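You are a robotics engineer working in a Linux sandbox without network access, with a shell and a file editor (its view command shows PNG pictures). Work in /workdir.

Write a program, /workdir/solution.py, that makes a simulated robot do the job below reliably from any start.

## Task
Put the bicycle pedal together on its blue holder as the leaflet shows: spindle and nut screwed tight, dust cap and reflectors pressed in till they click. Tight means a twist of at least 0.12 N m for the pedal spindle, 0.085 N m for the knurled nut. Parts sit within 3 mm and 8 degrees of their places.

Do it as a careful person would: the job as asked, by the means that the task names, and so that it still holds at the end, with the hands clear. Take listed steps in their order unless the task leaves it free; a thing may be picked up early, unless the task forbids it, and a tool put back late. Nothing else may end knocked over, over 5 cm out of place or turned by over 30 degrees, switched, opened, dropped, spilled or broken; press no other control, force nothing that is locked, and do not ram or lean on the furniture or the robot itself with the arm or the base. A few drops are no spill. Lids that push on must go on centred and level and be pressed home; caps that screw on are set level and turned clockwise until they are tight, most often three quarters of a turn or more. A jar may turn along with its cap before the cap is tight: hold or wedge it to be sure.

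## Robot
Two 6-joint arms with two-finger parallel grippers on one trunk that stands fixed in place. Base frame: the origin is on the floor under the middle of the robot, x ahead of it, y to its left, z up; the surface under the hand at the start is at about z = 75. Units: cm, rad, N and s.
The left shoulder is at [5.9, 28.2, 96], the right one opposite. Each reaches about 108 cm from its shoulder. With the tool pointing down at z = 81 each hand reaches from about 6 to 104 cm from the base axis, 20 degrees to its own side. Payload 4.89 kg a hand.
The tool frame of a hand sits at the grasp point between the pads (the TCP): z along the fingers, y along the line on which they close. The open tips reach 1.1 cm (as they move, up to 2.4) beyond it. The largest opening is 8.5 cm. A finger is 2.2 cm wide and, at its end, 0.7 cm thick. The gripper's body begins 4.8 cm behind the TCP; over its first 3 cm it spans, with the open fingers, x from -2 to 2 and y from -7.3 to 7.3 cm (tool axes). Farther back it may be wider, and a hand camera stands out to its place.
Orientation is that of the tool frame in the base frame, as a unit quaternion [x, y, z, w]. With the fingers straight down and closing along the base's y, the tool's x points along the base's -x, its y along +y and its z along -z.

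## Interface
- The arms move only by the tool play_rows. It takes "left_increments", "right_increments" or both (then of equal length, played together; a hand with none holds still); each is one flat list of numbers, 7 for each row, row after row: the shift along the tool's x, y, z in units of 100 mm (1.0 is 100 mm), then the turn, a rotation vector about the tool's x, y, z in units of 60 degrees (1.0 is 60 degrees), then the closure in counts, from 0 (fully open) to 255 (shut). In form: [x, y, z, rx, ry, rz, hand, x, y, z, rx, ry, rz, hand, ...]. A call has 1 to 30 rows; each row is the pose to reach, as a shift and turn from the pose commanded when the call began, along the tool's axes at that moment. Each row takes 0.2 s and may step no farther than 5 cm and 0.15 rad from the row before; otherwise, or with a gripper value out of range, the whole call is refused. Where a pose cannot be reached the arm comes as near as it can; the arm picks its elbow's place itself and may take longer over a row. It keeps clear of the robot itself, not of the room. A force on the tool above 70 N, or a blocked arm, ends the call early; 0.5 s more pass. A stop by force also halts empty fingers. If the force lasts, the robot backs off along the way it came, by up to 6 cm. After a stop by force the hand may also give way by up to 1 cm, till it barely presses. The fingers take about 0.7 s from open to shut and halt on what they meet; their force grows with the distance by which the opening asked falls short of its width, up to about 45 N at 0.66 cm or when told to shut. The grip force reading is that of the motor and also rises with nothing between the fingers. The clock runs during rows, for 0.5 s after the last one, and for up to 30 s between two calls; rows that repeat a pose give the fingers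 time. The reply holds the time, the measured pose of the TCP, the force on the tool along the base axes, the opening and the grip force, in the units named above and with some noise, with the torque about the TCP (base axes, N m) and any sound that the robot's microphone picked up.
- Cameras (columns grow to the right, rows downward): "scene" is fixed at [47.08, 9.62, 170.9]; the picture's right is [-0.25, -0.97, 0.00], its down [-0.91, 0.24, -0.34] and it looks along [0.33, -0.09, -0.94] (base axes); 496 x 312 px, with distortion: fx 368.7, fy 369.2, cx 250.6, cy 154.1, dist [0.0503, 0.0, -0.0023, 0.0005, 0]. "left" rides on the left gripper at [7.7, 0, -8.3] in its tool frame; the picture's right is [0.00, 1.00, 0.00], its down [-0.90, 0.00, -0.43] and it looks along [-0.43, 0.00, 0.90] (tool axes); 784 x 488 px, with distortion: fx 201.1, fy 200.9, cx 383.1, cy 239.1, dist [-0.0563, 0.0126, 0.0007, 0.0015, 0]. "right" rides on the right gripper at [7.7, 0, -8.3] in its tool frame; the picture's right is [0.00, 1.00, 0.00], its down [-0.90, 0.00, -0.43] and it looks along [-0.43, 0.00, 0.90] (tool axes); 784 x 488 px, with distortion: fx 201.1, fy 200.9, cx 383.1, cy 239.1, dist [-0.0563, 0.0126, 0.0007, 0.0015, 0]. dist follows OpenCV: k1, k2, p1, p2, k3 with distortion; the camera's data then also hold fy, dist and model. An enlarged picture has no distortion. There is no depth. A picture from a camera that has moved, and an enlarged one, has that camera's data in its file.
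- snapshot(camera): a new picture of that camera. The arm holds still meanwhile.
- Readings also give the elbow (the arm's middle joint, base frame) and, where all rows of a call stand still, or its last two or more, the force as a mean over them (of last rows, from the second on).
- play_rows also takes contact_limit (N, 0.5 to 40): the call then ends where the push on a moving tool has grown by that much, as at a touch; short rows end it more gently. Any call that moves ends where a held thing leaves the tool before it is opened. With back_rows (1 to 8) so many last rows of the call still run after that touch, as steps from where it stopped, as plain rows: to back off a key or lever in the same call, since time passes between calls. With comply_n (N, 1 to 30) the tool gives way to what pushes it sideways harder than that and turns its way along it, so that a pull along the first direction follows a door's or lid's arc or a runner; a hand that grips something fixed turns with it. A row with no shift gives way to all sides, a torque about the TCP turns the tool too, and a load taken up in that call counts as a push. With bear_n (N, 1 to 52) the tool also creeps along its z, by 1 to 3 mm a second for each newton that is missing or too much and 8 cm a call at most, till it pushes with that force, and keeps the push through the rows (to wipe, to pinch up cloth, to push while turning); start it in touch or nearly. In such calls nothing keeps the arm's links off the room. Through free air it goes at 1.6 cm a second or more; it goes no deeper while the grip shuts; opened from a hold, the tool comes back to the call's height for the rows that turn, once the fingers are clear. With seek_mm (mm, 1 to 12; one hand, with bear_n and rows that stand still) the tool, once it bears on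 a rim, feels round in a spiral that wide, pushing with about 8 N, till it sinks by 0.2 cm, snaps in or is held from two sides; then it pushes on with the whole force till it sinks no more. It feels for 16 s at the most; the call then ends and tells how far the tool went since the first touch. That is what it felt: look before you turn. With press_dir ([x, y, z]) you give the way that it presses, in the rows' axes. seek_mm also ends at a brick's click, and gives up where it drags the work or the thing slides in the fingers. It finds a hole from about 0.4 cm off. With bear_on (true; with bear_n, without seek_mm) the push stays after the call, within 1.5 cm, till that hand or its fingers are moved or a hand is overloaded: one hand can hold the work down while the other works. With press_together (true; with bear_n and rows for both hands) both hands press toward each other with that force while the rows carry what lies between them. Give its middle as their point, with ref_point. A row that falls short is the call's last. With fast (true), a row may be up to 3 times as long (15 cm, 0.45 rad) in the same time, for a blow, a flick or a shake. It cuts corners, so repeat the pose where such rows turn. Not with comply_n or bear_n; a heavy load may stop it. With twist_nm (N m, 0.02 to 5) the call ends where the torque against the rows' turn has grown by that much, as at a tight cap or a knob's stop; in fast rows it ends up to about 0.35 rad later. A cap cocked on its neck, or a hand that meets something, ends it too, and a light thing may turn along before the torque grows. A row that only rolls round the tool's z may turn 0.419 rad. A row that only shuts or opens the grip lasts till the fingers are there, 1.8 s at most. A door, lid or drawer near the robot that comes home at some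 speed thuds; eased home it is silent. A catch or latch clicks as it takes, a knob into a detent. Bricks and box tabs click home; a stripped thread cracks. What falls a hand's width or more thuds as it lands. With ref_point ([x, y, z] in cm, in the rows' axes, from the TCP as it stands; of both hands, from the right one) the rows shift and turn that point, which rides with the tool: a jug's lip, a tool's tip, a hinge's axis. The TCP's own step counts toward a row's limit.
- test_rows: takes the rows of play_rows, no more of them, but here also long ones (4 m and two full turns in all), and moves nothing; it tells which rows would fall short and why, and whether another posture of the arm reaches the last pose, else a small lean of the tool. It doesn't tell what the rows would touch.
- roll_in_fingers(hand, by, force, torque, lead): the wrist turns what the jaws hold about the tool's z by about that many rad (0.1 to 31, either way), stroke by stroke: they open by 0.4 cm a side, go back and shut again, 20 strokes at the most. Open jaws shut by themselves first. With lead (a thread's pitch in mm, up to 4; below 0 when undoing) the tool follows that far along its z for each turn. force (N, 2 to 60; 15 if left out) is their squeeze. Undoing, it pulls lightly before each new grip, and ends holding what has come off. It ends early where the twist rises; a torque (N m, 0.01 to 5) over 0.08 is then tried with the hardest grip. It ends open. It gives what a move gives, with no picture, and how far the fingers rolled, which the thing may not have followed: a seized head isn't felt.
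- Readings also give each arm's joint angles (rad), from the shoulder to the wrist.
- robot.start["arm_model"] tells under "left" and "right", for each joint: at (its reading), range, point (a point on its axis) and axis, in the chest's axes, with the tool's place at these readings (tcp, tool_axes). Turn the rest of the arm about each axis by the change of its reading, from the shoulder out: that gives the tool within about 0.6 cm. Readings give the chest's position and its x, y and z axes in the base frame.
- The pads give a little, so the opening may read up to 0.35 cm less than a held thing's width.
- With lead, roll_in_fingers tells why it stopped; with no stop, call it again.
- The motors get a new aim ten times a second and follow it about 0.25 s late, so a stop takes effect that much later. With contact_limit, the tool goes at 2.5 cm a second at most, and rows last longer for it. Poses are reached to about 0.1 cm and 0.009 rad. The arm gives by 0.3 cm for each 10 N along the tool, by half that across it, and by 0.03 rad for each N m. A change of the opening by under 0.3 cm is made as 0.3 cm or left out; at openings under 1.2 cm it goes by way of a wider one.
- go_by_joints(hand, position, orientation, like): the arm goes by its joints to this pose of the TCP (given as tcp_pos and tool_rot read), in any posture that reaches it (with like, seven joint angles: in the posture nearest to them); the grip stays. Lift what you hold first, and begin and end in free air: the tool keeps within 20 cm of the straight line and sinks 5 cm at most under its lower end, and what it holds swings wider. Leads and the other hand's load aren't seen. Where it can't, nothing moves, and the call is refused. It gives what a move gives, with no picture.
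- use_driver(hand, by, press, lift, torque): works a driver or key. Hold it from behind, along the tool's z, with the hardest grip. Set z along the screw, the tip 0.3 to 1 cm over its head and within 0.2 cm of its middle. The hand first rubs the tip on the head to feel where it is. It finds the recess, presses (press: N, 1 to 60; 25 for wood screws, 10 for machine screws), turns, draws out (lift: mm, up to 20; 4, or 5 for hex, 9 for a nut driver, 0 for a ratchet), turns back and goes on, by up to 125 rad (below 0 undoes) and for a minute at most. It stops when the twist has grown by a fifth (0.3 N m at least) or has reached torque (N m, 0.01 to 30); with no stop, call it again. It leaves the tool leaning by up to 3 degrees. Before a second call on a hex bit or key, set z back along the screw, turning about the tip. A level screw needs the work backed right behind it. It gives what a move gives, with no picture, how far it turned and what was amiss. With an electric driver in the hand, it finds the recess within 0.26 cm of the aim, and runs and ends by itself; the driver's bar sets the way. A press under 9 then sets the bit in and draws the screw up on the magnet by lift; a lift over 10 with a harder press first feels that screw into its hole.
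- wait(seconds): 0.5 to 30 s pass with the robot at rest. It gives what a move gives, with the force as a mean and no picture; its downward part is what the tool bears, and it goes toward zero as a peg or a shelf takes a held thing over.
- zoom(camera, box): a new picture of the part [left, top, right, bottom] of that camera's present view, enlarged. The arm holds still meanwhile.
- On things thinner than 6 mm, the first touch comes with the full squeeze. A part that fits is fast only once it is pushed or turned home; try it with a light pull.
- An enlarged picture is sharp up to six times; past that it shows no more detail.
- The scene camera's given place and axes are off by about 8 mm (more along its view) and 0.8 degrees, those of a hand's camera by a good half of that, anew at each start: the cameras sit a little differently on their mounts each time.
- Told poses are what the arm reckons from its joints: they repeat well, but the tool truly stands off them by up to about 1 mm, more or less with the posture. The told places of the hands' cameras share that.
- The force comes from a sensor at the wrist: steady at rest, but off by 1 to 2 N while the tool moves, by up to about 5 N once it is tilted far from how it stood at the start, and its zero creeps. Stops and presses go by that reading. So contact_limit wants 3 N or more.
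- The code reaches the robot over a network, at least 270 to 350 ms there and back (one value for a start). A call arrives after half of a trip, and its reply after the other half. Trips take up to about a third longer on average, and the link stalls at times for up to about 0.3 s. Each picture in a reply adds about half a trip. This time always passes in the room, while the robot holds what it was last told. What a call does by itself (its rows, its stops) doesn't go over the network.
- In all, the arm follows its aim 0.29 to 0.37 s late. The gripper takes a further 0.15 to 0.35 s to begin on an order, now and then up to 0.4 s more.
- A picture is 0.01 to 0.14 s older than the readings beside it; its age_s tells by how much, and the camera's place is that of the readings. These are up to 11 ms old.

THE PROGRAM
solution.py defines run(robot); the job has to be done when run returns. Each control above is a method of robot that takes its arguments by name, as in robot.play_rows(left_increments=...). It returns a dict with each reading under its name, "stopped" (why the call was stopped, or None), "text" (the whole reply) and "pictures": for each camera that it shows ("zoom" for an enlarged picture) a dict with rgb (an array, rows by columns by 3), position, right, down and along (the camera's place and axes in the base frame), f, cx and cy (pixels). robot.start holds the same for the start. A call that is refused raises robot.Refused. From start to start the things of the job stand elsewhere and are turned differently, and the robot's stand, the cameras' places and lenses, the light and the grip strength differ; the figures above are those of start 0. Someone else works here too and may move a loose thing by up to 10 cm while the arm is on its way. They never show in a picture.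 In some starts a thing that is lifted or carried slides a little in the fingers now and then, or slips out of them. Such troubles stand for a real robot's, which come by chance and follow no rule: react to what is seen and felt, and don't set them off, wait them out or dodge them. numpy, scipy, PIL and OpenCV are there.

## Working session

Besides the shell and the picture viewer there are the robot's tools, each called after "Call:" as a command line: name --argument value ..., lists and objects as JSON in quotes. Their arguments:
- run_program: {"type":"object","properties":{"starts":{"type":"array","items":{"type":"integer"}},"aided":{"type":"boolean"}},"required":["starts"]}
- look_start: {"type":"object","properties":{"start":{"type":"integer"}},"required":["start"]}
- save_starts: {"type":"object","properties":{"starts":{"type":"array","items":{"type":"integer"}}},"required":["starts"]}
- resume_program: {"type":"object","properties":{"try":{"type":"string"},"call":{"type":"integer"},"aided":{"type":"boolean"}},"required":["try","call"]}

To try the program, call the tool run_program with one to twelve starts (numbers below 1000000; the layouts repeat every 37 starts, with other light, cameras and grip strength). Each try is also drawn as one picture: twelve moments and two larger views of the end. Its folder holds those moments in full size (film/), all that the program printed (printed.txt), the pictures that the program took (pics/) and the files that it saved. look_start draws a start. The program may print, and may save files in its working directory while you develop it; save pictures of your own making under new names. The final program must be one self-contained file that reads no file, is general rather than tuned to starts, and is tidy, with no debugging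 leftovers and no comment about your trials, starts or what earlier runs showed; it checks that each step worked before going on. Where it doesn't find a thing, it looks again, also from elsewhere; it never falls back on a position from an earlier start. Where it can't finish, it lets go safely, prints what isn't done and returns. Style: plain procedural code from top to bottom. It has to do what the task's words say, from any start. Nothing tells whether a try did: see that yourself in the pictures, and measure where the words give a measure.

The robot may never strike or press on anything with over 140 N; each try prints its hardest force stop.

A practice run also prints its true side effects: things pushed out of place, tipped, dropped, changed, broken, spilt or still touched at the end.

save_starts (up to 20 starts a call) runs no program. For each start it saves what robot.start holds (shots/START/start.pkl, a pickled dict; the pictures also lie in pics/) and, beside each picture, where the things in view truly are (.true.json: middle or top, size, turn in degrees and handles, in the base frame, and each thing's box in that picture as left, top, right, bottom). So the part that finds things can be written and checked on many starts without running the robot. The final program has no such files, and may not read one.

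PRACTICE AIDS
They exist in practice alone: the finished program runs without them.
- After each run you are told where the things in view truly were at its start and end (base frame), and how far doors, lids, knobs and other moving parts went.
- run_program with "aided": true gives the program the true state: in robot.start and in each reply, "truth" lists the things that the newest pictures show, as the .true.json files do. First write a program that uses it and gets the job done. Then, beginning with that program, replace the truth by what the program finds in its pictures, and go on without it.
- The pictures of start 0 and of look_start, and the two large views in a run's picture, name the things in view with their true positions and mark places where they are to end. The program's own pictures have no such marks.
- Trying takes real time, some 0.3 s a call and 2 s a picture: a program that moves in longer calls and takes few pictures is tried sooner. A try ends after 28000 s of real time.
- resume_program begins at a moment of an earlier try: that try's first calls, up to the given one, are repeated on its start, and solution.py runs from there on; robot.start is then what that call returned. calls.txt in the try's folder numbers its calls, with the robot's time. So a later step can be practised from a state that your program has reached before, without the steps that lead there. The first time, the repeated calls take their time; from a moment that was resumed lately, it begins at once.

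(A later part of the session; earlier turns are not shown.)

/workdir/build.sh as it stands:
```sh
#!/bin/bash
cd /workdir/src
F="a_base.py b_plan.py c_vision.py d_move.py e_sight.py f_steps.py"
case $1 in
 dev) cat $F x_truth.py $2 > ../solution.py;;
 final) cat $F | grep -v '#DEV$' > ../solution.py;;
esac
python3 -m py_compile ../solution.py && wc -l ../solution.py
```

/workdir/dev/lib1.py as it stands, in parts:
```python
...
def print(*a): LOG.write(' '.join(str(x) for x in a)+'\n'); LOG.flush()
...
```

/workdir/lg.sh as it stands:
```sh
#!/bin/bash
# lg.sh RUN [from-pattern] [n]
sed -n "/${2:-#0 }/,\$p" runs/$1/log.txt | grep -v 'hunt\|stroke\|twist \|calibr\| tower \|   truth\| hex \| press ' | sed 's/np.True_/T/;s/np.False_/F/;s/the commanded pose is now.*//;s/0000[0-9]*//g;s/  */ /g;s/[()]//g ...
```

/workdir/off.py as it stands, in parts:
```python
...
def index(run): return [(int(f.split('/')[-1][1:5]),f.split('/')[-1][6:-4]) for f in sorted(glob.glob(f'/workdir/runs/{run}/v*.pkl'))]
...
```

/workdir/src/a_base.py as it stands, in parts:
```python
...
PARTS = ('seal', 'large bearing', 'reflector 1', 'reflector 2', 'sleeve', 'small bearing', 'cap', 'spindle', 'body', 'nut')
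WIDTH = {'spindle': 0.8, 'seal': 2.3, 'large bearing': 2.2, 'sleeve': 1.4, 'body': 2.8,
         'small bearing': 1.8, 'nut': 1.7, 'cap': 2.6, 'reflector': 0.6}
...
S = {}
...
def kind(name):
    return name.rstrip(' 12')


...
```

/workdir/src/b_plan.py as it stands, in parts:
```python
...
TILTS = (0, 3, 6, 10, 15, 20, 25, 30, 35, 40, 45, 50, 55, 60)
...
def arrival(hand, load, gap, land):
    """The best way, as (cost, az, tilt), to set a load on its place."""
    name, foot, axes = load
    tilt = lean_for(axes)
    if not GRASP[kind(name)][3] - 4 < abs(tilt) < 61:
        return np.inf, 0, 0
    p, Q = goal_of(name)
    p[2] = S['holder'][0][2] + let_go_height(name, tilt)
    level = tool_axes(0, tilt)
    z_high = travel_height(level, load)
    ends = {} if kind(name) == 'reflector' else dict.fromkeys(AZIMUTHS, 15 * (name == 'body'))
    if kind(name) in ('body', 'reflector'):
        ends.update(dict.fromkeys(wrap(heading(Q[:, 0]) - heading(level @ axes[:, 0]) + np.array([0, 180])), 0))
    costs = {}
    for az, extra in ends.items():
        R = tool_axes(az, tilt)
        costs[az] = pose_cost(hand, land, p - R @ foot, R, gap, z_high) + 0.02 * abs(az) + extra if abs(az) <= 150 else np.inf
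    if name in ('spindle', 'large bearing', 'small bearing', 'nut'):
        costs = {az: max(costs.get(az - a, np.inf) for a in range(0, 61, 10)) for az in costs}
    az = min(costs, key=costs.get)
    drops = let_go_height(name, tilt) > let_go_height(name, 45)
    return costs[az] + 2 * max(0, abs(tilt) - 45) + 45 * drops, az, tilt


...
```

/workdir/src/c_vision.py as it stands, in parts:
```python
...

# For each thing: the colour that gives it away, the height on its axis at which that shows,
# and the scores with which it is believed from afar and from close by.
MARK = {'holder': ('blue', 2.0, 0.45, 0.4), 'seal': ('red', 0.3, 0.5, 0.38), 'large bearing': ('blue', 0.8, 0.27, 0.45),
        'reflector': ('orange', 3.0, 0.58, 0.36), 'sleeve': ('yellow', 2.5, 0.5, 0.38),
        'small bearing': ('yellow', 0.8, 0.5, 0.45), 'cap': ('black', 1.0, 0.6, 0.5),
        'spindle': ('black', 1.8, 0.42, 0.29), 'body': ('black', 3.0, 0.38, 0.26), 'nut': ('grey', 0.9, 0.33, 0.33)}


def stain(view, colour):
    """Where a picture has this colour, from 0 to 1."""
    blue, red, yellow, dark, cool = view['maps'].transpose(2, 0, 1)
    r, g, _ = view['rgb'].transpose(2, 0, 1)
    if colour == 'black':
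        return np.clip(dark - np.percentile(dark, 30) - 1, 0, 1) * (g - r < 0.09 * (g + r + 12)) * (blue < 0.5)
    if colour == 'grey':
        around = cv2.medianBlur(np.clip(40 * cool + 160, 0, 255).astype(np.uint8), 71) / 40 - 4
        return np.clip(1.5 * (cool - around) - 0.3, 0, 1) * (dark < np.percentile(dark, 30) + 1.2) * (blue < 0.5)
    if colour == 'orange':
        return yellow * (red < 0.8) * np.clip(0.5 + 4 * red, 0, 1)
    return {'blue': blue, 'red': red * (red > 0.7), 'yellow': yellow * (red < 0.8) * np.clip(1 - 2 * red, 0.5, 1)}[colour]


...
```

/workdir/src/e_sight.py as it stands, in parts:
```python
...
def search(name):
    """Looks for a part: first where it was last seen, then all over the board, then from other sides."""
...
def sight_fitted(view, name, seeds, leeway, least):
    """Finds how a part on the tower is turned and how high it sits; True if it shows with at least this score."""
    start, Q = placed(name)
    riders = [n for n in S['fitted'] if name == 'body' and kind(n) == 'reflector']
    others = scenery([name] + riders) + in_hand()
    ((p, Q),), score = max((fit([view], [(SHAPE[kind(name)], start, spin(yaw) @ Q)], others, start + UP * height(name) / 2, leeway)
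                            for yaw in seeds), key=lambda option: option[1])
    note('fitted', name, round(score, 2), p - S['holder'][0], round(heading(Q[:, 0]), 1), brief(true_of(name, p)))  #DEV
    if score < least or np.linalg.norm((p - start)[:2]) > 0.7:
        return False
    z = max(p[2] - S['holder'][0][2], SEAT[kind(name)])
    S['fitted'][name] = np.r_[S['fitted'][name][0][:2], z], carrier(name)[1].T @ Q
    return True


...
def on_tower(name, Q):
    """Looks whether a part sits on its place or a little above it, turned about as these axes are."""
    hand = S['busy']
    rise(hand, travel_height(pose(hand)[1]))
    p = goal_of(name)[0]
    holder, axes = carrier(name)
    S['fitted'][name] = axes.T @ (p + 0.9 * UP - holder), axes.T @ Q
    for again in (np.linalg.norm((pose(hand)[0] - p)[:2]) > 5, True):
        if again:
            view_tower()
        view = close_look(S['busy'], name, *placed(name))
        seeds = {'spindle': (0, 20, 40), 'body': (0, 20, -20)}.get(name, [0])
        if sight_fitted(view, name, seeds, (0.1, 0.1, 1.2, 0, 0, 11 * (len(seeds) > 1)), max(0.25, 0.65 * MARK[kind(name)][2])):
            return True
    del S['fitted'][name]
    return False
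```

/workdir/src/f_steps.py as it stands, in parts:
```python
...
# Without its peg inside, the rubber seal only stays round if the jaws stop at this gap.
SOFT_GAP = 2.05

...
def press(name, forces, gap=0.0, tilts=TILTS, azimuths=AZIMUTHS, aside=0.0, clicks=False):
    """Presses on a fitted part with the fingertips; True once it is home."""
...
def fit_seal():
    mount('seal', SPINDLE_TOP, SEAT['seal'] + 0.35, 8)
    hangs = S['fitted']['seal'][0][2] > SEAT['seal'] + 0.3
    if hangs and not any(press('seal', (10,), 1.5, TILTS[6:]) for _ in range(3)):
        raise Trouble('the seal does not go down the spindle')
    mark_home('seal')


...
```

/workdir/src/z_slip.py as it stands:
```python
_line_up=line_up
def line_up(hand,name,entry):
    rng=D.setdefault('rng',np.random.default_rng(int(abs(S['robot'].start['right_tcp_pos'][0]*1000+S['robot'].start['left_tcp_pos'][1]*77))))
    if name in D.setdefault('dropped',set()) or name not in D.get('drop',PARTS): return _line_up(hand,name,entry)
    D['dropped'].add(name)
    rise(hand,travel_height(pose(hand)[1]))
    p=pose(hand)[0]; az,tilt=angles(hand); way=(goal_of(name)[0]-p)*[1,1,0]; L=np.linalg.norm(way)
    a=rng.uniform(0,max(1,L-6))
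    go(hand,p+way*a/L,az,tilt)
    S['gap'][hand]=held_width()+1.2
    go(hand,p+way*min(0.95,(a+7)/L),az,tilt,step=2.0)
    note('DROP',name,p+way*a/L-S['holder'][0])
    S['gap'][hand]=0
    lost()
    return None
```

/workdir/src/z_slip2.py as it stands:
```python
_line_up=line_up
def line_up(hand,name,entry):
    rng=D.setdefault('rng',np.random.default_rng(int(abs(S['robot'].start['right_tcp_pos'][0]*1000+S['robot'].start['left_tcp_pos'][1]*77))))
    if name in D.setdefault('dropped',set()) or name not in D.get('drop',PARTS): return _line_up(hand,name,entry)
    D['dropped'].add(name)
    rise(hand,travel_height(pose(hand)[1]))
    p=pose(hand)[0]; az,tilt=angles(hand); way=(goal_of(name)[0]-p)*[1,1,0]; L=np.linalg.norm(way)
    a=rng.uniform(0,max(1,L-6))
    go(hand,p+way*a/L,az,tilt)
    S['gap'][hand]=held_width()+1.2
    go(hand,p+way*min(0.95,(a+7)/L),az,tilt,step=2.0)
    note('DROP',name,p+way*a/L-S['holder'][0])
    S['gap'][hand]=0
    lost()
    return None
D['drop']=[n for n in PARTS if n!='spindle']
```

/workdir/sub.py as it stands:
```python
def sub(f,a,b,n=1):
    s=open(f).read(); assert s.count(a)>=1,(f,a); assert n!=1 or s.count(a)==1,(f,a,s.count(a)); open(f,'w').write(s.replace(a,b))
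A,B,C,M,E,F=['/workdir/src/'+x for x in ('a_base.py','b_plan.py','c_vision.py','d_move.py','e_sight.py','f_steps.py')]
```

```bash
cd /workdir && ./lg.sh 034_start54 '===== seal' 150 | grep -v ' sight \| set \| held '
```

```text
#126 t=263 ===== seal ring
#126 t=263 plan seal 'left', T, 0.2, 0.0, 25, [0. , 0. , 1.9], 3.5 [77.97 25.94 77.21]
#137 t=282 text ['heard: thud']
#137 t=282 DROP seal [-5.55 18.6 16.6 ]
#138 t=283 LOST seal
#142 t=286 fitted seal 0.06 [-0.06 0.02 4.57] 89.9 seal:[79.5, 21.0, 76.4] z76.2 y-90 t0
#146 t=290 fitted seal 0.06 [-0.11 0.04 4.67] 89.9 seal:[79.5, 21.0, 76.4] z76.2 y-90 t0
#154 t=305 examine seal 0.78 [-4.43 16.99 0.08] tilt 1 err [-0.01, -0.01, 0.07], 0
#154 t=305 plan seal 'left', T, 0.36, 0.0, 0, [0. , 0. , 1.9], 3.5 [79.49 20.99 76.2 ]
#162 t=329 text ['heard: thud']
#170 t=341 fitted seal 0.07 [-0.04 0.03 4.79] 89.9 seal:[79.5, 20.9, 76.4] z76.2 y-89 t0
#174 t=344 fitted seal 0.06 [-0.11 0.05 4.69] 89.9 seal:[79.5, 20.9, 76.4] z76.2 y-89 t0
#182 t=359 examine seal 0.82 [-4.4 16.88 0.46] tilt 179 err [0.01, 0.03, 0.07], 0
#182 t=359 plan seal 'left', T, 0.36, 0.0, 0, [0. , 0. , 1.9], 3.5 [79.51 20.93 76.2 ]
#198 t=396 fitted seal 0.65 [-0.05 0.02 5. ] 89.9 seal:[83.9, 4.0, 81.2] z81.0 y-89 t0
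#199 t=396 ===== large bearing
#199 t=396 plan large bearing 'left', T, 0.4, 0.0, 20, [0. , 0. , 1.9], 3.4 [86.97 32.98 77.01]
#209 t=414 text ['heard: thud']
#209 t=414 DROP large bearing [ 0.91 10.25 16.63]
#210 t=416 LOST large bearing
#211 t=416 fitted large bearing 0.03 [-0.02 0.07 5.82] 89.9 large bearing:[85.3, 12.8, 76.6] z76.2 y-91 t0
#215 t=419 fitted large bearing 0.03 [-0.02 0.03 6.78] 89.9 large bearing:[85.3, 12.8, 76.6] z76.2 y-91 t0
#223 t=434 examine large bearing 0.82 [1.42 8.82 0.04] tilt 0 err [0.02, 0.05, 0.05], 0
#223 t=434 plan large bearing 'left', T, 0.4, -90.0, 20, [0.44, 0. , 1.98], 3.4 [85.32 12.85 76.21]
#238 t=478 twisted in large bearing 5.11
#242 t=483 fitted large bearing 0.81 [-0.1 0.08 5.58] 89.9 large bearing:[83.9, 4.0, 81.9] z81.4 y-23 t5
#250 t=504 pressed large bearing 'left', 0.0, 25 0.04 False
#254 t=507 ===== sleeve
#254 t=507 plan sleeve 'left', T, 4.0, 0.0, 15, [0. , 0. , 1.2], 2.6 [96.04 15.22 76.21]
#265 t=525 text ['heard: thud']
#265 t=525 DROP sleeve [ 6. 5.69 19.17]
#266 t=527 LOST sleeve
#267 t=527 fitted sleeve 0.05 [-0.06 0.1 5.69] 90.0 sleeve:[89.3, 8.8, 78.7] z76.2 y-155 t0
#271 t=530 fitted sleeve 0.04 [-0.03 0.06 5.75] 89.8 sleeve:[89.3, 8.8, 78.7] z76.2 y-155 t0
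#279 t=545 examine sleeve 0.59 [5.32 4.69 0.03] tilt 1 err [-0.04, -0.06, 0.01], 0
#279 t=545 plan sleeve 'left', T, 4.0, -10.0, 3, [0. , 0. , 1.2], 2.6 [89.26 8.74 76.18]
#296 t=590 fitted sleeve 0.44 [-0.11 0.07 6.29] 89.8 sleeve:[84.0, 4.0, 84.7] z82.2 y-144 t1
#297 t=590 ===== body
#297 t=590 plan body 'right', T, 5.1, 4.097, 15, [0. , 0. , 1.4], 4. [93.81 -6.08 76.12]
#308 t=613 text ['heard: thud']
#308 t=613 DROP body [ 7.37 -7.59 20.49]
#309 t=615 LOST body
#310 t=615 fitted body 0.04 [0.02 0.05 6.03] 79.4 body:[90.0, -6.6, 77.6] z76.0 y-174 t90
#313 t=620 fitted body 0.06 [-0.06 0.03 6.2 ] 104.4 body:[90.0, -6.6, 77.6] z76.0 y-174 t90
#313 t=620 fitted body 0.06 [-0.1 0.02 6.2 ] 100.9 body:[90.0, -6.6, 77.6] z76.0 y-174 t90
#314 t=620 fitted body 0.08 [-0.11 -0.04 5.36] 90.2 body:[90.0, -6.6, 77.6] z76.0 y-174 t90
#322 t=638 examine body 0.38 [ 5.69 -7.58 1.45] tilt 89 err [-0.09, -0.05, 0. ], 90
#322 t=638 plan body 'right', T, 3.05, -83.807, -45, [-0.7 , 0. , 1.98], 4. [89.58 -3.62 77.51]
#341 t=703 fitted body 0.46 [0.06 0.03 5.31] 88.4 body:[83.9, 4.0, 84.6] z81.5 y-92 t0
#342 t=703 ===== small bearing
#342 t=703 plan small bearing 'left', T, 0.45, 0.0, 0, [0., 0., 2.], 3. [78.02 -9.1 77.01]
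#353 t=728 text ['heard: thud']
#353 t=728 DROP small bearing [-2.86 -6.23 16.55]
#354 t=729 LOST small bearing
#355 t=729 fitted small bearing 0.22 [-0.09 0.01 10.61] 90.3 small bearing:[81.8, -0.5, 78.6] z78.2 y-90 t0
#358 t=734 fitted body 0.47 [-0.03 0.04 5.3 ] 88.3 body:[83.9, 4.0, 84.6] z81.5 y-92 t0
#359 t=734 fitted small bearing 0.17 [-0.07 0.09 10.53] 89.8 small bearing:[81.8, -0.5, 78.6] z78.2 y-90 t0
#367 t=749 examine small bearing 0.86 [-2.21 -4.54 2.88] tilt 180 err [-0.06, -0.02, 0.08], 0
#367 t=749 plan small bearing 'left', T, 0.6, 20.0, 15, [0., 0., 2.], 3. [81.74 -0.52 78.14]
#378 t=784 fitted body 0.46 [ 0.05 -0. 5.3 ] 88.3 body:[84.0, 3.9, 84.6] z81.5 y-92 t0
#382 t=794 twisted in small bearing 12.43
#386 t=799 fitted small bearing 0.92 [ 0.14 -0.04 12.44] 89.8 small bearing:[83.9, 4.0, 89.1] z88.7 y-132 t1
#395 t=818 pressed small bearing 'left', 0.0, 0 -0.01 False
#399 t=822 ===== nut
#399 t=822 plan nut 'right', T, 0.6, 0.0, 6, [0., 0., 2.], 2.9 [ 77.85 -17.12 76.72]
#411 t=846 text ['heard: thud']
#411 t=846 DROP nut [ -5.34 -18.06 16.62]
#412 t=848 LOST nut
#416 t=852 fitted body 0.43 [ 0.03 -0.03 5.3 ] 89.3 body:[84.0, 3.9, 84.5] z81.5 y-91 t0
#417 t=852 fitted nut 0.37 [-0.1 -0.14 11.56] 90.0 nut:[79.0, -13.8, 76.6] z76.2 y-92 t0
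#421 t=864 fitted body 0.53 [-0.01 0.01 5.3 ] 89.0 body:[84.0, 3.9, 84.5] z81.5 y-91 t0
#427 t=873 fitted nut -0.03 [-0.05 -0.16 12.31] -0.0 nut:[79.0, -13.8, 76.6] z76.2 y-92 t0
#431 t=880 fitted body 0.43 [ 0.05 -0.01 5.3 ] 89.2 body:[84.0, 3.9, 84.5] z81.5 y-91 t0
#432 t=880 fitted nut 0.39 [-0.09 -0.13 11.55] 0.0 nut:[79.0, -13.8, 76.6] z76.2 y-92 t0
#435 t=886 fitted body 0.54 [-0.01 0.01 5.3 ] 89.0 body:[84.0, 3.9, 84.5] z81.5 y-91 t0
#441 t=896 fitted nut 0.17 [-0.03 0.23 13.61] 0.0 nut:[79.0, -13.8, 76.6] z76.2 y-92 t0
#445 t=903 fitted body 0.43 [ 0.05 -0.01 5.3 ] 89.3 body:[84.0, 3.9, 84.5] z81.5 y-91 t0
#446 t=903 fitted nut 0.25 [ 0.02 -0.01 11.41] -0.0 nut:[79.0, -13.8, 76.6] z76.2 y-92 t0
#449 t=909 fitted body 0.54 [-0.01 0.01 5.3 ] 89.1 body:[84.0, 3.9, 84.5] z81.5 y-91 t0
#454 t=917 fitted nut 0.16 [-0.02 0.2 13.6 ] -0.0 nut:[79.0, -13.8, 76.6] z76.2 y-92 t0
#458 t=924 fitted body 0.43 [ 0.05 -0.01 5.3 ] 89.2 body:[84.0, 3.9, 84.5] z81.5 y-91 t0
#459 t=924 fitted nut 0.4 [-0.17 -0.15 11.64] 0.1 nut:[79.0, -13.8, 76.6] z76.2 y-92 t0
#462 t=931 fitted body 0.54 [-0.01 0.01 5.3 ] 89.1 body:[84.0, 3.9, 84.5] z81.5 y-91 t0
#467 t=940 fitted nut -0.02 [-0.07 -0.12 12.18] -0.0 nut:[79.0, -13.8, 76.6] z76.2 y-92 t0
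#471 t=946 fitted body 0.44 [ 0.05 -0. 5.3 ] 89.3 body:[84.0, 3.9, 84.5] z81.5 y-91 t0
#472 t=946 fitted nut 0.27 [ 0.02 -0.01 11.42] -0.0 nut:[79.0, -13.8, 76.6] z76.2 y-92 t0
#472 t=946 STOPPED the nut is not tight
```

```bash
cd /workdir && ./lg.sh 034_start55 '===== seal' 50 | grep -v ' sight \| held '; grep -A40 'fitted seal 0.[3-9]' runs/034_start55/moves.txt | cut -c1-180 | head -24;  ./lg.sh 034_start56 '===== seal' 60 | grep -v ' sight \| held '
```

```text
#138 t=282 ===== seal ring
#138 t=282 plan seal 'left', T, 0.2, 0.0, 25, [0. , 0. , 1.9], 3.5 [78.08 20.89 77.3 ]
#149 t=301 text ['heard: thud']
#149 t=301 DROP seal [-6.11 19.8 16.63]
#150 t=302 LOST seal
#154 t=305 fitted seal 0.05 [-0.05 0.01 4.51] 89.7 seal:[79.1, 15.1, 76.4] z76.2 y85 t180
#158 t=309 fitted seal 0.07 [-0.03 0.02 4.47] 89.7 seal:[79.1, 15.1, 76.4] z76.2 y85 t180
#166 t=324 examine seal 0.87 [-4.91 16.16 0.44] tilt 180 err [ 0.04, -0.08, 0.15], 180
#166 t=324 plan seal 'left', T, 0.36, 0.0, 0, [0. , 0. , 1.9], 3.5 [79.14 15.02 76.29]
#179 t=358 set seal False foot 6.13 enough 6.7 [0.4, -0.5, 0.3]
#182 t=362 fitted seal 0.43 [0.07 0.01 5.39] 89.7 seal:[84.0, -1.1, 82.0] z81.2 y81 t150
#187 t=375 pressed seal 'left', 0.0, 25 0.72 False
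#195 t=389 pressed seal 'left', 0.0, 25 0.66 False
#203 t=404 pressed seal 'left', 0.0, 25 0.7 False
#205 t=406 STOPPED the seal does not go down the spindle
#182 t=362 fitted seal 0.43 [0.07 0.01 5.39] 89.7 seal:[84.0, -1.1, 82.0] z81.2 y81 t150
#183 t=364.4 l n=4  p=[83.98 -1.15 93.76] az=-0.1 tilt=25.0 F=[-0.1, 2.4, 0.3] M=[-0.3, 0.03, -0.11] w=1.51 g=0.1 
#184 t=365.6 l n=1  p=[83.99 -1.17 93.76] az=-0.1 tilt=25.0 F=[0.4, 2.6, 0.2] M=[-0.31, 0.08, -0.12] w=1.51 g=0.0 
#185 t=369.9 l n=17 {'contact_limit': 8} p=[83.86 -1.18 85.52] az=-0.1 tilt=25.0 F=[0.0, 2.0, 0.2] M=[-0.22, 0.03, -0.08] w=1.51 g=0.1 
#186 t=371.5 l n=5 {'contact_limit': 5} p=[83.91 -1.06 85.13] az=-0.1 tilt=25.0 F=[0.0, 4.1, -0.1] M=[-0.24, 0.06, -0.12] w=1.56 g=0.7 ["stopped in row 4 (left hand): the force on 
#187 t=374.7 l n=8 {'bear_n': 10} p=[83.94 -0.89 84.79] az=0.5 tilt=25.0 F=[-2.2, 10.9, 9.8] M=[-0.02, 0.12, -0.09] w=1.49 g=4.3 
#187 t=375 press seal 10 0.72 False
#187 t=375 pressed seal ('left', (0.0), 25) 0.72 False
#188 t=375.9 l n=1  p=[83.89 -1.21 85.75] az=0.3 tilt=24.7 F=[0.4, 2.6, -0.1] M=[-0.32, 0.06, -0.15] w=1.32 g=0.2 
#189 t=377.1 l n=1  p=[83.91 -1.21 86.29] az=0.3 tilt=24.8 F=[0.4, 2.3, 0.1] M=[-0.27, 0.07, -0.13] w=1.32 g=0.1 
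#190 t=378.7 l n=3  p=[83.9  -1.22 92.98] az=0.3 tilt=24.8 F=[0.4, 2.2, -0.3] M=[-0.26, 0.05, -0.12] w=1.32 g=0.2 
#191 t=379.9 l n=1  p=[83.85 -1.14 93.79] az=0.4 tilt=25.2 F=[0.4, 2.3, -0.3] M=[-0.28, 0.06, -0.13] w=1.32 g=0.1 
#192 t=381.0 l n=1  p=[83.95 -1.22 93.67] az=-0.2 tilt=25.2 F=[0.3, 2.4, 0.1] M=[-0.28, 0.08, -0.12] w=1.32 g=0.1 
#193 t=385.4 l n=17 {'contact_limit': 8} p=[83.87 -1.08 85.52] az=-0.3 tilt=24.8 F=[0.3, 2.4, 0.7] M=[-0.29, 0.09, -0.12] w=1.32 g=0.0 
#194 t=386.8 l n=5 {'contact_limit': 5} p=[83.87 -1.07 85.24] az=-0.3 tilt=24.8 F=[-0.2, 3.2, 0.4] M=[-0.27, 0.02, -0.11] w=1.37 g=0.4 ["stopped in row 3 (left hand): the force on 
#195 t=389.4 l n=8 {'bear_n': 10} p=[83.94 -0.87 84.73] az=-0.1 tilt=25.3 F=[-0.1, 8.3, 10.1] M=[-0.11, 0.1, -0.1] w=1.44 g=3.3 
#195 t=389 press seal 10 0.66 False
#195 t=389 pressed seal ('left', (0.0), 25) 0.66 False
#196 t=390.6 l n=1  p=[83.85 -1.07 85.62] az=-0.2 tilt=25.0 F=[0.4, 2.7, -0.4] M=[-0.32, 0.05, -0.14] w=1.32 g=0.0 
#197 t=391.7 l n=1  p=[83.88 -1.08 86.28] az=-0.2 tilt=25.0 F=[0.4, 2.2, 0.2] M=[-0.26, 0.09, -0.12] w=1.32 g=0.2 
#198 t=393.3 l n=3  p=[83.86 -1.08 92.95] az=-0.2 tilt=25.0 F=[0.1, 2.4, 0.0] M=[-0.29, 0.02, -0.12] w=1.32 g=0.0 
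#199 t=394.5 l n=1  p=[83.93 -1.15 93.79] az=0.2 tilt=24.7 F=[0.2, 2.3, 0.1] M=[-0.27, 0.06, -0.12] w=1.32 g=0.0 
#200 t=395.7 l n=1  p=[83.93 -1.16 93.75] az=-0.1 tilt=25.3 F=[-0.1, 2.3, -0.1] M=[-0.27, 0.01, -0.11] w=1.32 g=0.2 
#201 t=400.0 l n=17 {'contact_limit': 8} p=[83.97 -1.14 85.53] az=-0.1 tilt=25.3 F=[0.2, 2.0, 0.5] M=[-0.23, 0.09, -0.08] w=1.32 g=0.1 
#176 t=422 ===== seal ring
#176 t=422 plan seal 'left', T, 0.2, 0.0, 25, [0. , 0. , 1.9], 3.5 [82.94 25.94 77.24]
#187 t=441 text ['heard: thud']
#187 t=441 DROP seal [-3.54 11.71 16.69]
#188 t=443 LOST seal
#192 t=446 fitted seal 0.07 [-0.02 0. 4.46] 89.5 seal:[86.7, 12.0, 76.4] z76.2 y108 t180
#196 t=449 fitted seal 0.07 [-0.02 0.02 4.45] 89.4 seal:[86.7, 12.0, 76.4] z76.2 y108 t180
#204 t=464 examine seal 0.81 [-2.21 7.94 0.48] tilt 179 err [-0.09, -0.07, 0.13], 180
#204 t=464 plan seal 'left', T, 0.36, -80.0, 30, [0.55, 0. , 2.18], 3.5 [86.61 11.93 76.23]
#218 t=500 set seal False foot 4.87 enough 5.1499999999999995 [1.3, 1.0, 6.3]
#222 t=505 fitted seal 0.62 [-0.15 -0.01 5.12] 89.4 seal:[88.9, 4.0, 81.2] z81.0 y-173 t180
#227 t=518 pressed seal 'left', 0.0, 25 0.04 False
#230 t=520 ===== large bearing
#230 t=520 plan large bearing 'left', T, 0.4, 0.0, 20, [0. , 0. , 1.9], 3.4 [91.91 32.9 77.04]
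#241 t=538 text ['heard: thud']
#241 t=538 DROP large bearing [ 1.72 19.87 16.56]
#242 t=540 LOST large bearing
#246 t=543 fitted large bearing 0.03 [-0.03 -0.01 6.48] 89.5 large bearing:[91.0, 22.4, 76.6] z76.2 y91 t180
#250 t=546 fitted large bearing 0.03 [-0.09 0. 6.55] 89.5 large bearing:[91.0, 22.4, 76.6] z76.2 y91 t180
#258 t=560 examine large bearing 0.87 [ 2.04 18.35 0.91] tilt 179 err [-0.17, -0.1 , 0.15], 180
#258 t=560 plan large bearing None [90.83 22.3 76.24]
#266 t=587 examine large bearing 0.86 [ 2.05 18.35 0.06] tilt 1 err [-0.15, -0.09, 0.11], 180
#266 t=587 plan large bearing None [90.85 22.31 76.24]
#276 t=617 examine large bearing 0.25 [-16.81 19.89 0.66] tilt 103 leans err [-19.41, 1.45, 0.21], 180
#282 t=647 examine large bearing 0.33 [-17.98 19.32 2.18] tilt 77 leans err [-19.8 , 0.87, 1.92], 180
#290 t=679 examine large bearing 0.20 [-16.4 41.15 2.28] tilt 87 err [-18.61, 22.31, 1.95], 180
#296 t=708 examine large bearing 0.01 [-15.14 47.2 0.3 ] tilt 90 err [-17.33, 28.35, -0.06], 180
#302 t=730 examine large bearing 0.01 [-7.57 47. 0.5 ] tilt 90 err [-10.13, 28.75, 0.14], 180
#310 t=754 examine large bearing 0.28 [-17.27 6.2 2.52] tilt 104 leans err [-19.87, -12.24, 2.07], 180
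#322 t=799 examine large bearing 0.00 [-26.22 27.42 0.3 ] tilt 90 err [-28.77, 9.18, -0.05], 180
#328 t=820 examine large bearing 0.01 [-23.67 7.11 0.22] tilt 90 err [-25.55, -11.11, -0.14], 180
#334 t=842 examine large bearing 0.01 [-20.87 13.41 0.13] tilt 90 err [-23.08, -4.64, -0.22], 180
#342 t=866 examine large bearing 0.01 [-27.18 47.12 0.13] tilt 89 err [-29.39, 28.27, -0.22], 180
#348 t=887 examine large bearing 0.01 [-27.06 41.09 0.3 ] tilt 91 err [-29.63, 22.83, -0.06], 180
#354 t=909 examine large bearing 0.01 [-32.12 45.79 0.28] tilt 88 err [-33.98, 27.15, -0.06], 180
#360 t=930 examine large bearing 0.01 [-25.02 41.57 0.33] tilt 117 leans err [-27.58, 23.16, -0.21], 180
#378 t=978 examine large bearing 0.88 [ 2.04 18.34 0.9 ] tilt 179 err [-0.17, -0.11, 0.15], 180
#378 t=978 plan large bearing None [90.83 22.29 76.24]
#388 t=1006 examine large bearing 0.01 [-21.28 23.92 0.33] tilt 89 err [-23.84, 5.67, -0.02], 180
#394 t=1028 examine large bearing 0.28 [-17.74 19.23 1.16] tilt 77 leans err [-19.56, 0.78, 0.89], 180
#402 t=1062 examine large bearing 0.25 [-15.11 41.3 0.84] tilt 115 leans err [-17.31, 23.22, 0.32], 180
#408 t=1091 examine large bearing 0.06 [-16.86 41.84 0.71] tilt 79 leans err [-19.33, 23.1 , 0.43], 180
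#414 t=1113 examine large bearing 0.01 [-14.96 47.24 0.32] tilt 91 err [-17.16, 28.4 , -0.04], 180
#420 t=1135 examine large bearing 0.01 [ 4.28 46.67 0.3 ] tilt 90 err [ 2.07, 28.62, -0.06], 180
#428 t=1162 examine large bearing 0.13 [-16.99 5.4 1.17] tilt 101 leans err [-19.59, -13.04, 0.73], 180
#440 t=1203 examine large bearing 0.01 [-26.79 28.23 0.4 ] tilt 90 err [-29. , 9.38, 0.05], 180
#446 t=1224 examine large bearing 0.01 [-23.44 7.76 0.4 ] tilt 90 err [-25.3 , -10.89, 0.04], 180
#452 t=1246 examine large bearing 0.01 [-22.24 23.27 0.49] tilt 90 err [-24.09, 5.01, 0.13], 180
#460 t=1269 examine large bearing 0.01 [-27.4 47.61 0.3 ] tilt 90 err [-29.61, 28.77, -0.06], 180
#466 t=1290 examine large bearing 0.01 [-23.94 41.22 0.3 ] tilt 90 err [-26.49, 22.97, -0.06], 180
#472 t=1312 examine large bearing 0.01 [-32.23 45.97 0.57] tilt 89 err [-34.08, 27.35, 0.22], 180
#478 t=1334 examine large bearing 0.01 [-23.9 41.25 0.5 ] tilt 90 err [-26.44, 23.03, 0.14], 180
#496 t=1381 examine large bearing 0.87 [ 2.05 18.36 0.07] tilt 1 err [-0.16, -0.08, 0.12], 180
```

```bash
cd /workdir && ./lg.sh 034_start75 '===== seal' 150 | grep -v ' sight \| set \| held \|thud\|LOST\|fitted body 0.[45]\|fitted [a-z ]* -*0.[01]' | cut -c1-140; grep '^#16[0-3] ' runs/034_start54/moves.txt | cut -c1-200; cat runs/02[0-8]*/log.txt | grep ' fitted ' | python3 -c "
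import sys,re,collections
d=collections.defaultdict(list)
for l in sys.stdin:
    m=re.search(r'fitted (\D+?) ?\d? (-?[\d.]+) \[\s*(\S+)\s+(\S+)\s+(\S+?)\s*\]',l)
    if m: d[m[1]].append((float(m[2]),float(m[5])))
import numpy as np
for k,v in d.items():
    v=np.array(v); print(k,len(v),'score',np.sort(v[:,0])[:5],'z',np.sort(v[:,1])[:4],np.sort(v[:,1])[-3:])
"
```

```text
#125 t=278 ===== seal ring
#125 t=278 plan seal 'left', T, 0.2, -40.0, 25, [0. , 0. , 1.9], 3.5 [83.18 31.09 77.3 ]
#136 t=298 DROP seal [-4.92 16.91 16.63]
#153 t=322 examine seal 0.75 [-4.62 13.89 0.06] tilt 1 err [0.11, 0.12, 0.14], 180
#153 t=322 plan seal 'left', T, 0.36, -40.0, 3, [0. , 0. , 1.9], 3.5 [84.51 23.02 76.29]
#170 t=361 examine seal 0.80 [-4.59 13.93 0.08] tilt 1 err [0.14, 0.16, 0.16], 180
#170 t=361 plan seal 'left', T, 0.36, 40.0, 3, [0. , 0. , 1.9], 3.5 [84.54 23.06 76.29]
#186 t=400 fitted seal 0.39 [ 0.04 -0. 5.6 ] 89.8 seal:[89.0, 9.1, 81.9] z81.1 y-60 t153
#191 t=413 pressed seal 'left', 0.0, 25 0.71 False
#199 t=428 pressed seal 'left', 0.0, 25 0.07 False
#201 t=430 ===== large bearing
#201 t=430 plan large bearing 'left', T, 0.4, 0.0, 20, [0. , 0. , 1.9], 3.4 [92.13 38.09 77.1 ]
#212 t=449 DROP large bearing [ 2.1 25.21 16.61]
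#229 t=474 examine large bearing 0.80 [ 2.32 20.74 0.08] tilt 0 err [0.14, 0.06, 0.18], 0
#229 t=474 plan large bearing 'left', T, 0.6, 0.0, 20, [0. , 0. , 1.9], 3.4 [91.44 29.86 76.3 ]
#244 t=517 twisted in large bearing 5.11
#248 t=522 fitted large bearing 0.87 [ 0.04 -0.05 5.24] 89.7 large bearing:[89.0, 9.0, 81.8] z81.4 y-108 t0
#256 t=544 pressed large bearing 'left', 0.0, 25 -0.04 False
#260 t=549 ===== sleeve
#260 t=549 plan sleeve 'left', T, 4.0, 0.0, 3, [0. , 0. , 1.2], 2.6 [84.48 27.77 76.3 ]
#271 t=567 DROP sleeve [-3.07 12. 19.13]
#288 t=591 examine sleeve 0.55 [-2.91 11.73 0.1 ] tilt 1 err [0.05, 0.11, 0.17], 0
#288 t=591 plan sleeve 'left', T, 4.0, 0.0, 3, [0. , 0. , 1.2], 2.6 [86.25 20.81 76.27]
#305 t=629 fitted sleeve 0.36 [-0.03 -0.03 6. ] 89.7 sleeve:[89.1, 9.0, 84.7] z82.2 y134 t1
#306 t=629 ===== body
#306 t=629 plan body 'right', T, 5.1, 60.0, 25, [0. , 0. , 1.4], 4. [ 92.6 -12.23 76.12]
#317 t=654 DROP body [ 3.03 -21.05 20.38]
#335 t=692 examine body 0.34 [ 2.15 -18.53 1.67] tilt 94 err [ 0.32, -0.01, 0.15], 90
#335 t=692 plan body 'left', T, 3.05, -17.835, 40, [0.7 , 0. , 1.98], 4. [91.32 -9.44 77.68]
#355 t=760 ===== small bearing
#355 t=760 plan small bearing 'left', T, 0.45, -20.0, 3, [0., 0., 2.], 3. [83.04 -3.98 76.92]
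#367 t=785 DROP small bearing [-3.84 -7.98 16.45]
#373 t=790 fitted small bearing 0.28 [-0.02 -0.02 10.48] 89.7 small bearing:[76.6, 5.7, 76.6] z76.2 y-32 t0
#381 t=806 examine small bearing 0.76 [-12.4 -3.29 0.91] tilt 179 err [0.17, 0.12, 0.21], 0
#381 t=806 plan small bearing 'left', T, 0.45, 0.0, 3, [0., 0., 2.], 3. [76.77 5.82 76.3 ]
#396 t=844 twisted in small bearing 12.12
#400 t=849 fitted small bearing 0.93 [-0.04 0.02 12.19] 89.7 small bearing:[89.1, 9.0, 88.8] z88.4 y-78 t1
#408 t=869 pressed small bearing 'left', 0.0, 6 -0.1 False
#412 t=873 ===== nut
#412 t=873 plan nut 'left', T, 0.6, -30.0, 10, [0., 0., 2.], 2.9 [ 82.96 -12.03 76.72]
#423 t=891 DROP nut [-2.94 -9.59 16.62]
#430 t=899 fitted nut 0.32 [-0.22 0.12 11.62] 89.7 nut:[87.2, 1.1, 76.6] z76.2 y-90 t0
#435 t=909 fitted body 0.38 [ 0.04 -0.02 5.3 ] 172.7 body:[89.1, 9.0, 84.5] z81.5 y173 t0
#435 t=909 fitted body 0.38 [ 0.04 -0.02 5.3 ] 172.7 body:[89.1, 9.0, 84.5] z81.5 y173 t0
#440 t=920 fitted nut 0.24 [ 0.08 -0.17 11.55] -0.0 nut:[87.2, 1.1, 76.6] z76.2 y-90 t0
#445 t=926 fitted nut 0.33 [-0.18 0.13 11.55] 0.0 nut:[87.2, 1.1, 76.6] z76.2 y-90 t0
#450 t=935 fitted body 0.38 [ 0.04 -0.02 5.3 ] 172.7 body:[89.1, 9.0, 84.5] z81.5 y173 t0
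#450 t=935 fitted body 0.38 [ 0.04 -0.02 5.3 ] 172.7 body:[89.1, 9.0, 84.5] z81.5 y173 t0
#456 t=948 fitted nut 0.2 [ 0.06 -0.13 11.47] -0.0 nut:[87.2, 1.1, 76.6] z76.2 y-90 t0
#461 t=954 fitted nut 0.34 [-0.19 0.13 11.58] 0.0 nut:[87.2, 1.1, 76.6] z76.2 y-90 t0
#466 t=963 fitted body 0.38 [ 0.04 -0.02 5.3 ] 172.7 body:[89.1, 9.0, 84.5] z81.5 y173 t0
#466 t=963 fitted body 0.38 [ 0.04 -0.02 5.3 ] 172.7 body:[89.1, 9.0, 84.5] z81.5 y173 t0
#471 t=974 fitted nut 0.26 [ 0.11 -0.14 11.49] -0.0 nut:[87.2, 1.1, 76.6] z76.2 y-90 t0
#476 t=981 fitted body 0.39 [ 0.03 -0.02 5.3 ] 172.7 body:[89.1, 9.0, 84.5] z81.5 y173 t0
#476 t=981 fitted body 0.39 [ 0.03 -0.02 5.3 ] 172.7 body:[89.1, 9.0, 84.5] z81.5 y173 t0
#482 t=993 fitted nut 0.22 [ 0.05 -0.15 11.54] -0.0 nut:[87.2, 1.1, 76.6] z76.2 y-90 t0
#487 t=1000 fitted nut 0.34 [-0.2 0.13 11.59] 0.1 nut:[87.2, 1.1, 76.6] z76.2 y-90 t0
#487 t=1000 STOPPED the nut is not tight
#160 t=324 sight seal l 0.86 err (([-0.05,  0.08, -0.  ]), 0, (0.0)) 
#161 t=326.6 l n=1  p=[79.51 21.04 78.65] az=-0.2 tilt=-0.0 F=[-1.4, 0.0, 4.5] M=[-0.02, -0.02, 0.0] w=2.11 g=0.7 
#162 t=328.6 l n=5  p=[79.57 21.04 92.49] az=-0.1 tilt=-0.2 F=[-0.4, 0.1, -0.3] M=[-0.01, -0.06, 0.0] w=2.08 g=0.1 ['heard: thud']
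#162 t=329    text ['heard: thud']
#163 t=330.6 l n=5  p=[83.86  3.98 92.67] az=-0.1 tilt=-0.2 F=[-0.7, -0.3, 0.0] M=[0.04, -0.1, 0.0] w=2.08 g=0.1 
spindle 40 score [0.4  0.44 0.44 0.47 0.48] z [2.48 2.49 2.5  2.5 ] [3.37 3.37 3.39]
seal 21 score [0.06 0.11 0.63 0.64 0.65] z [5.09 5.1  5.1  5.11] [5.24 5.3  5.58]
large bearing 18 score [0.81 0.85 0.86 0.86 0.86] z [5.17 5.19 5.22 5.24] [5.68 5.73 5.89]
sleeve 21 score [0.04 0.06 0.32 0.35 0.36] z [5.7  5.7  5.92 5.93] [6.23 6.62 6.88]
body 181 score [0.36 0.36 0.38 0.38 0.39] z [5.09 5.22 5.23 5.24] [5.39 5.4  5.4 ]
small bearing 17 score [0.85 0.87 0.89 0.9  0.92] z [11.16 11.19 11.57 11.6 ] [12.36 12.43 12.47]
nut 17 score [0.36 0.44 0.44 0.48 0.49] z [12.62 12.63 12.64 12.65] [12.78 12.78 12.79]
cap 15 score [0.68 0.68 0.71 0.71 0.72] z [11.34 11.37 11.4  11.42] [11.51 11.54 11.54]
reflector 24 score [0.   0.03 0.04 0.04 0.24] z [5.6  5.63 5.73 5.86] [7.31 7.33 7.37]
```

```bash
cd /workdir && cat > t17.py <<'EOF'
import sys,re,collections,glob,numpy as np
SEAT = {'spindle': 2.4, 'seal': 4.8, 'large bearing': 5.2, 'sleeve': 6.0, 'body': 5.3,'small bearing': 10.95, 'nut': 11.85, 'cap': 11.4, 'reflector': 6.1}
d=collections.defaultdict(list)
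for f in sorted(glob.glob('runs/0[2-9]*/log.txt')):
    on={int(x.split('/')[-1][1:5]) for x in glob.glob(f.replace('log.txt','v*_on_tower.pkl'))}
    for l in open(f):
        m=re.search(r'#(\d+) .* fitted (\D+?) ?\d? (-?[\d.]+) \[\s*(\S+)\s+(\S+)\s+(\S+?)\s*\].*:\[(\S+), (\S+), (\S+)\] z(\S+)',l)
        if m and int(m[1]) in on: d[m[2], float(m[10])-76.2>SEAT[m[2]]-0.3].append((float(m[3]),round(float(m[6])-SEAT[m[2]],2),f[5:16]))
for k,v in sorted(d.items()):
    v.sort(reverse=not k[1]); print(k,len(v),v[:4],'minz' if k[1] else '',min(x[1] for x in v))
EOF
python3 t17.py
```

```text
('body', False) 4 [(0.08, 0.06, '034_start54'), (0.07, -0.19, '034_start75'), (0.07, -0.29, '034_start75'), (0.04, 0.73, '034_start54')]  -0.29
('body', True) 19 [(0.46, 0.01, '034_start54'), (0.46, 0.07, '034_start75'), (0.47, 0.1, '024_start3/'), (0.49, -0.05, '023_start5/')] minz -0.21
('cap', True) 15 [(0.68, 0.02, '024_start15'), (0.68, 0.07, '023_start4/'), (0.71, -0.06, '023_start9/'), (0.71, 0.06, '024_start1/')] minz -0.06
('large bearing', False) 6 [(0.03, 1.58, '034_start54'), (0.03, 1.35, '034_start56'), (0.03, 1.28, '034_start56'), (0.03, 1.18, '034_start75')]  0.62
('large bearing', True) 20 [(0.81, 0.38, '034_start54'), (0.81, 0.39, '024_start17'), (0.85, -0.01, '023_start9/'), (0.86, 0.08, '024_start16')] minz -0.03
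('nut', False) 18 [(0.4, -0.21, '034_start54'), (0.39, -0.3, '034_start54'), (0.37, -0.29, '034_start54'), (0.34, -0.26, '034_start75')]  -0.44
('nut', True) 17 [(0.36, 0.8, '024_start1/'), (0.44, 0.88, '023_start9/'), (0.44, 0.88, '024_start10'), (0.48, 0.77, '024_start16')] minz 0.77
('reflector', False) 2 [(0.04, 1.06, '024_start17'), (0.0, 0.9, '024_start17')]  0.9
('reflector', True) 22 [(0.03, 0.14, '024_start8/'), (0.04, 1.27, '024_start8/'), (0.24, 1.01, '024_start18'), (0.27, 1.21, '023_start13')] minz -0.5
('seal', False) 26 [(0.11, 0.78, '024_start7/'), (0.08, -0.29, '030_start56'), (0.08, -0.3, '029_start55'), (0.07, -0.01, '034_start54')]  -0.35
('seal', True) 24 [(0.39, 0.8, '034_start75'), (0.43, 0.59, '034_start55'), (0.58, 0.52, '033_start55'), (0.62, 0.32, '034_start56')] minz 0.2
('sleeve', False) 6 [(0.06, -0.3, '024_start15'), (0.05, -0.31, '034_start54'), (0.04, -0.25, '034_start54'), (0.04, -0.3, '024_start15')]  -0.31
('sleeve', True) 21 [(0.32, 0.88, '023_start4/'), (0.35, -0.02, '024_start17'), (0.36, 0.0, '034_start75'), (0.36, 0.02, '024_start18')] minz -0.08
('small bearing', False) 4 [(0.28, -0.47, '034_start75'), (0.22, -0.34, '034_start54'), (0.17, -0.42, '034_start54'), (0.12, -0.35, '034_start75')]  -0.47
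('small bearing', True) 19 [(0.85, 0.65, '023_start4/'), (0.87, 0.21, '023_start9/'), (0.89, 0.24, '024_start15'), (0.9, 0.62, '024_start18')] minz 0.21
('spindle', False) 18 [(0.17, 0.41, '030_start74'), (0.15, 0.31, '029_start74'), (0.15, 0.3, '030_start74'), (0.15, 0.08, '029_start74')]  0.0
('spindle', True) 31 [(0.4, 0.97, '024_start8/'), (0.44, 0.83, '024_start18'), (0.45, 0.81, '030_start54'), (0.45, 0.9, '034_start56')] minz 0.74
```

```bash
cd /workdir && grep -h 'fitted reflector' runs/02[3-8]*/log.txt | cut -c1-130 | awk '{print $1,$5,$6,$7,$8,$9,$10,$11,$12,$13,$14,$15,$16,$17,$18}' | sort -k3 -n | head -14; grep -B3 -A6 'fitted reflector . 0.2[47]' runs/024_start18/log.txt runs/023_start13/log.txt -h | cut -c1-170
```

```text
#382 1 0.0 [-0.03 -4.45 7. ] 89.6 reflector:[84.2, -3.0, 77.6] z76.1 y-90 t59 
#430 2 0.03 [0.02 4.37 6.24] 89.9 reflector:[83.9, -0.5, 84.8] z82.2 y-90 t1  
#386 1 0.04 [ 0.05 -4.49 7.16] 90.4 reflector:[84.2, -3.0, 77.6] z76.1 y-90 t59 
#434 2 0.04 [0.08 4.45 7.37] 88.4 reflector:[83.9, -0.5, 84.8] z82.2 y-90 t1  
#408 2 0.24 [-0.43 -4.36 7.11] -89.5 reflector:[84.0, -5.5, 84.9] z82.4 y-89 t0  
#420 2 0.27 [-0.59 4.36 7.31] 90.9 reflector:[84.1, 3.3, 84.9] z82.4 y-90 t0  
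#391 1 0.4 [-0.19 -4.45 7.33] 89.5 reflector:[84.1, -0.5, 84.9] z82.4 y-91 t0  
#414 2 0.41 [-0.03 4.33 6.62] 89.5 reflector:[84.3, 8.3, 84.9] z82.4 y-91 t0  
#396 1 0.44 [-0.07 -4.34 5.86] 87.7 reflector:[83.8, 4.6, 84.9] z82.4 y-95 t0  
#406 2 0.51 [ 0.01 -4.4 6.15] -90.2 reflector:[84.1, -10.4, 84.9] z82.4 y-89 t0 
#380 1 0.54 [-0.12 4.37 6.19] -90.8 reflector:[84.0, 3.4, 84.9] z82.4 y-90 t0  
#416 1 0.54 [-0.06 -4.44 5.97] 90.2 reflector:[83.8, -0.6, 84.9] z82.4 y-93 t0  
#450 2 0.55 [-0. 4.38 6.31] 89.8 reflector:[84.1, 8.3, 84.9] z82.4 y-91 t0  
#410 1 0.58 [ 0.15 -4.41 5.63] 89.8 reflector:[83.9, -0.5, 84.9] z82.4 y-90 t0 
#403 t=763 tower right 0.88 [84.04 -1.07 76.3 ] -0.0 holder:[84.1, -1.0, 78.0] z76.2 y-90 t0
#403 t=763 fitted body 0.47 [-0.    0.04  5.3 ] -89.8 body:[84.1, -1.0, 84.6] z81.4 y90 t1
#405 t=770 set reflector 2 (0, 0) foot 7.44 enough 9.0 [-1.1  0.1  0.8]
#408 t=772 fitted reflector 2 0.24 [-0.43 -4.36  7.11] -89.5 reflector:[84.0, -5.5, 84.9] z82.4 y-89 t0
#411 t=776 tower right 0.92 [84.06 -1.05 76.24] -0.3 holder:[84.1, -1.0, 78.0] z76.2 y-90 t0
#411 t=776 fitted body 0.42 [-0.01 -0.    5.3 ] -91.0 body:[84.0, -1.0, 84.5] z81.5 y89 t0
#412 t=776 fitted reflector 2 0.69 [ 0.1  -4.49  5.93] -90.7 reflector:[84.0, -5.5, 84.9] z82.4 y-89 t0
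#416 t=785    text ['heard: snap']
#416 t=785 pressed reflector 2 ('right', (-0.6965534569938256), 0) 0.06 True
#418 t=786    truth reflector:[84.0, -5.4, 84.8] z82.3 y-89 t0 | reflector:[84.1, 3.5, 84.8] z82.3 y-91 t0 | holder:[84.1, -1.0, 78.0] z76.2 y-90 t0
--
#415 t=832 fitted body 0.38 [ 0.01 -0.02  5.3 ] 90.9 body:[84.1, -1.1, 84.6] z81.4 y-89 t1
#415 t=832 fitted body 0.38 [ 0.01 -0.02  5.3 ] 90.9 body:[84.1, -1.1, 84.6] z81.4 y-89 t1
#417 t=841 set reflector 2 (0, 0) foot 7.5 enough 9.0 [-0.3 -0.1 -0.3]
#420 t=844 fitted reflector 2 0.27 [-0.59  4.36  7.31] 90.9 reflector:[84.1, 3.3, 84.9] z82.4 y-90 t0
#423 t=848 tower right 0.85 [84.1  -1.   76.03] -0.3 holder:[84.1, -1.1, 78.0] z76.2 y-90 t0
#423 t=848 fitted body 0.41 [ 0.03 -0.03  5.3 ] 90.4 body:[84.1, -1.1, 84.5] z81.5 y-90 t0
#424 t=848 fitted reflector 2 0.69 [0.15 4.48 6.06] 90.4 reflector:[84.1, 3.3, 84.9] z82.4 y-90 t0
#428 t=860 tower left 0.85 [84.12 -1.1  76.26] -0.3 holder:[84.1, -1.1, 78.0] z76.2 y-90 t0
#428 t=860 fitted body 0.52 [0.02 0.03 5.3 ] 90.5 body:[84.1, -1.1, 84.5] z81.5 y-90 t0
#430 t=864    text ['heard: snap']
```

```bash
cd /workdir && python3 - <<'EOF'
from sub import *
s=open(C).read()
a=s.index("# For each thing: the colour that gives it away"); b=s.index("def stain(")
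s=s[:a]+'''# For each thing: the colour that gives it away, the height on its axis at which that shows,
# and the scores with which it is believed from afar, from close by and on its place.
MARK = {'holder': ('blue', 2.0, 0.45, 0.4, 0.4), 'seal': ('red', 0.3, 0.5, 0.38, 0.24),
        'large bearing': ('blue', 0.8, 0.27, 0.45, 0.35), 'reflector': ('orange', 3.0, 0.58, 0.36, 0.22),
        'sleeve': ('yellow', 2.5, 0.5, 0.38, 0.19), 'small bearing': ('yellow', 0.8, 0.5, 0.45, 0.5),
        'cap': ('black', 1.0, 0.6, 0.5, 0.45), 'spindle': ('black', 1.8, 0.42, 0.29, 0.28),
        'body': ('black', 3.0, 0.38, 0.26, 0.25), 'nut': ('grey', 0.9, 0.33, 0.33, 0.25)}


'''+s[b:]
open(C,'w').write(s)
sub(E,"11 * (len(seeds) > 1)), max(0.25, 0.65 * MARK[kind(name)][2])):","11 * (len(seeds) > 1)), MARK[kind(name)][4]):")
sub(E,'''    if score < least or np.linalg.norm((p - start)[:2]) > 0.7:
        return False
    z = max(p[2] - S['holder'][0][2], SEAT[kind(name)])
    S['fitted'][name] = np.r_[S['fitted'][name][0][:2], z], carrier''','''    z = p[2] - S['holder'][0][2]
    only_the_bearing = name == 'nut' and z < SEAT[name] - 0.1
    if score < least or only_the_bearing or np.linalg.norm((p - start)[:2]) > 0.7:
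        return False
    S['fitted'][name] = np.r_[S['fitted'][name][0][:2], max(z, SEAT[kind(name)])], carrier''')
sub(A,"'seal': 2.3,","'seal': 2.2,")
sub(F,"SOFT_GAP = 2.05","SOFT_GAP = 1.9")
sub(B,"+ 45 * drops,","+ 90 * drops,")
sub(F,'''    hangs = S['fitted']['seal'][0][2] > SEAT['seal'] + 0.3
    if hangs and not any(press('seal', (10,), 1.5, TILTS[6:]) for _ in range(3)):''','''    may_hang = S['last seen']['seal'][2] - S['holder'][0][2] > SEAT['seal'] + 0.5
    if may_hang and not any(press('seal', (10,), gap, TILTS[6:]) for gap in (1.5, 1.05, 1.5, 1.05, 1.5)):''')
EOF
(cat src/z_slip.py; echo "D['drop']=['seal','sleeve','nut','cap','reflector 1','reflector 2']") > src/z_slip2.py; ./build.sh dev z_slip2.py
```

```text
1846 ../solution.py
```

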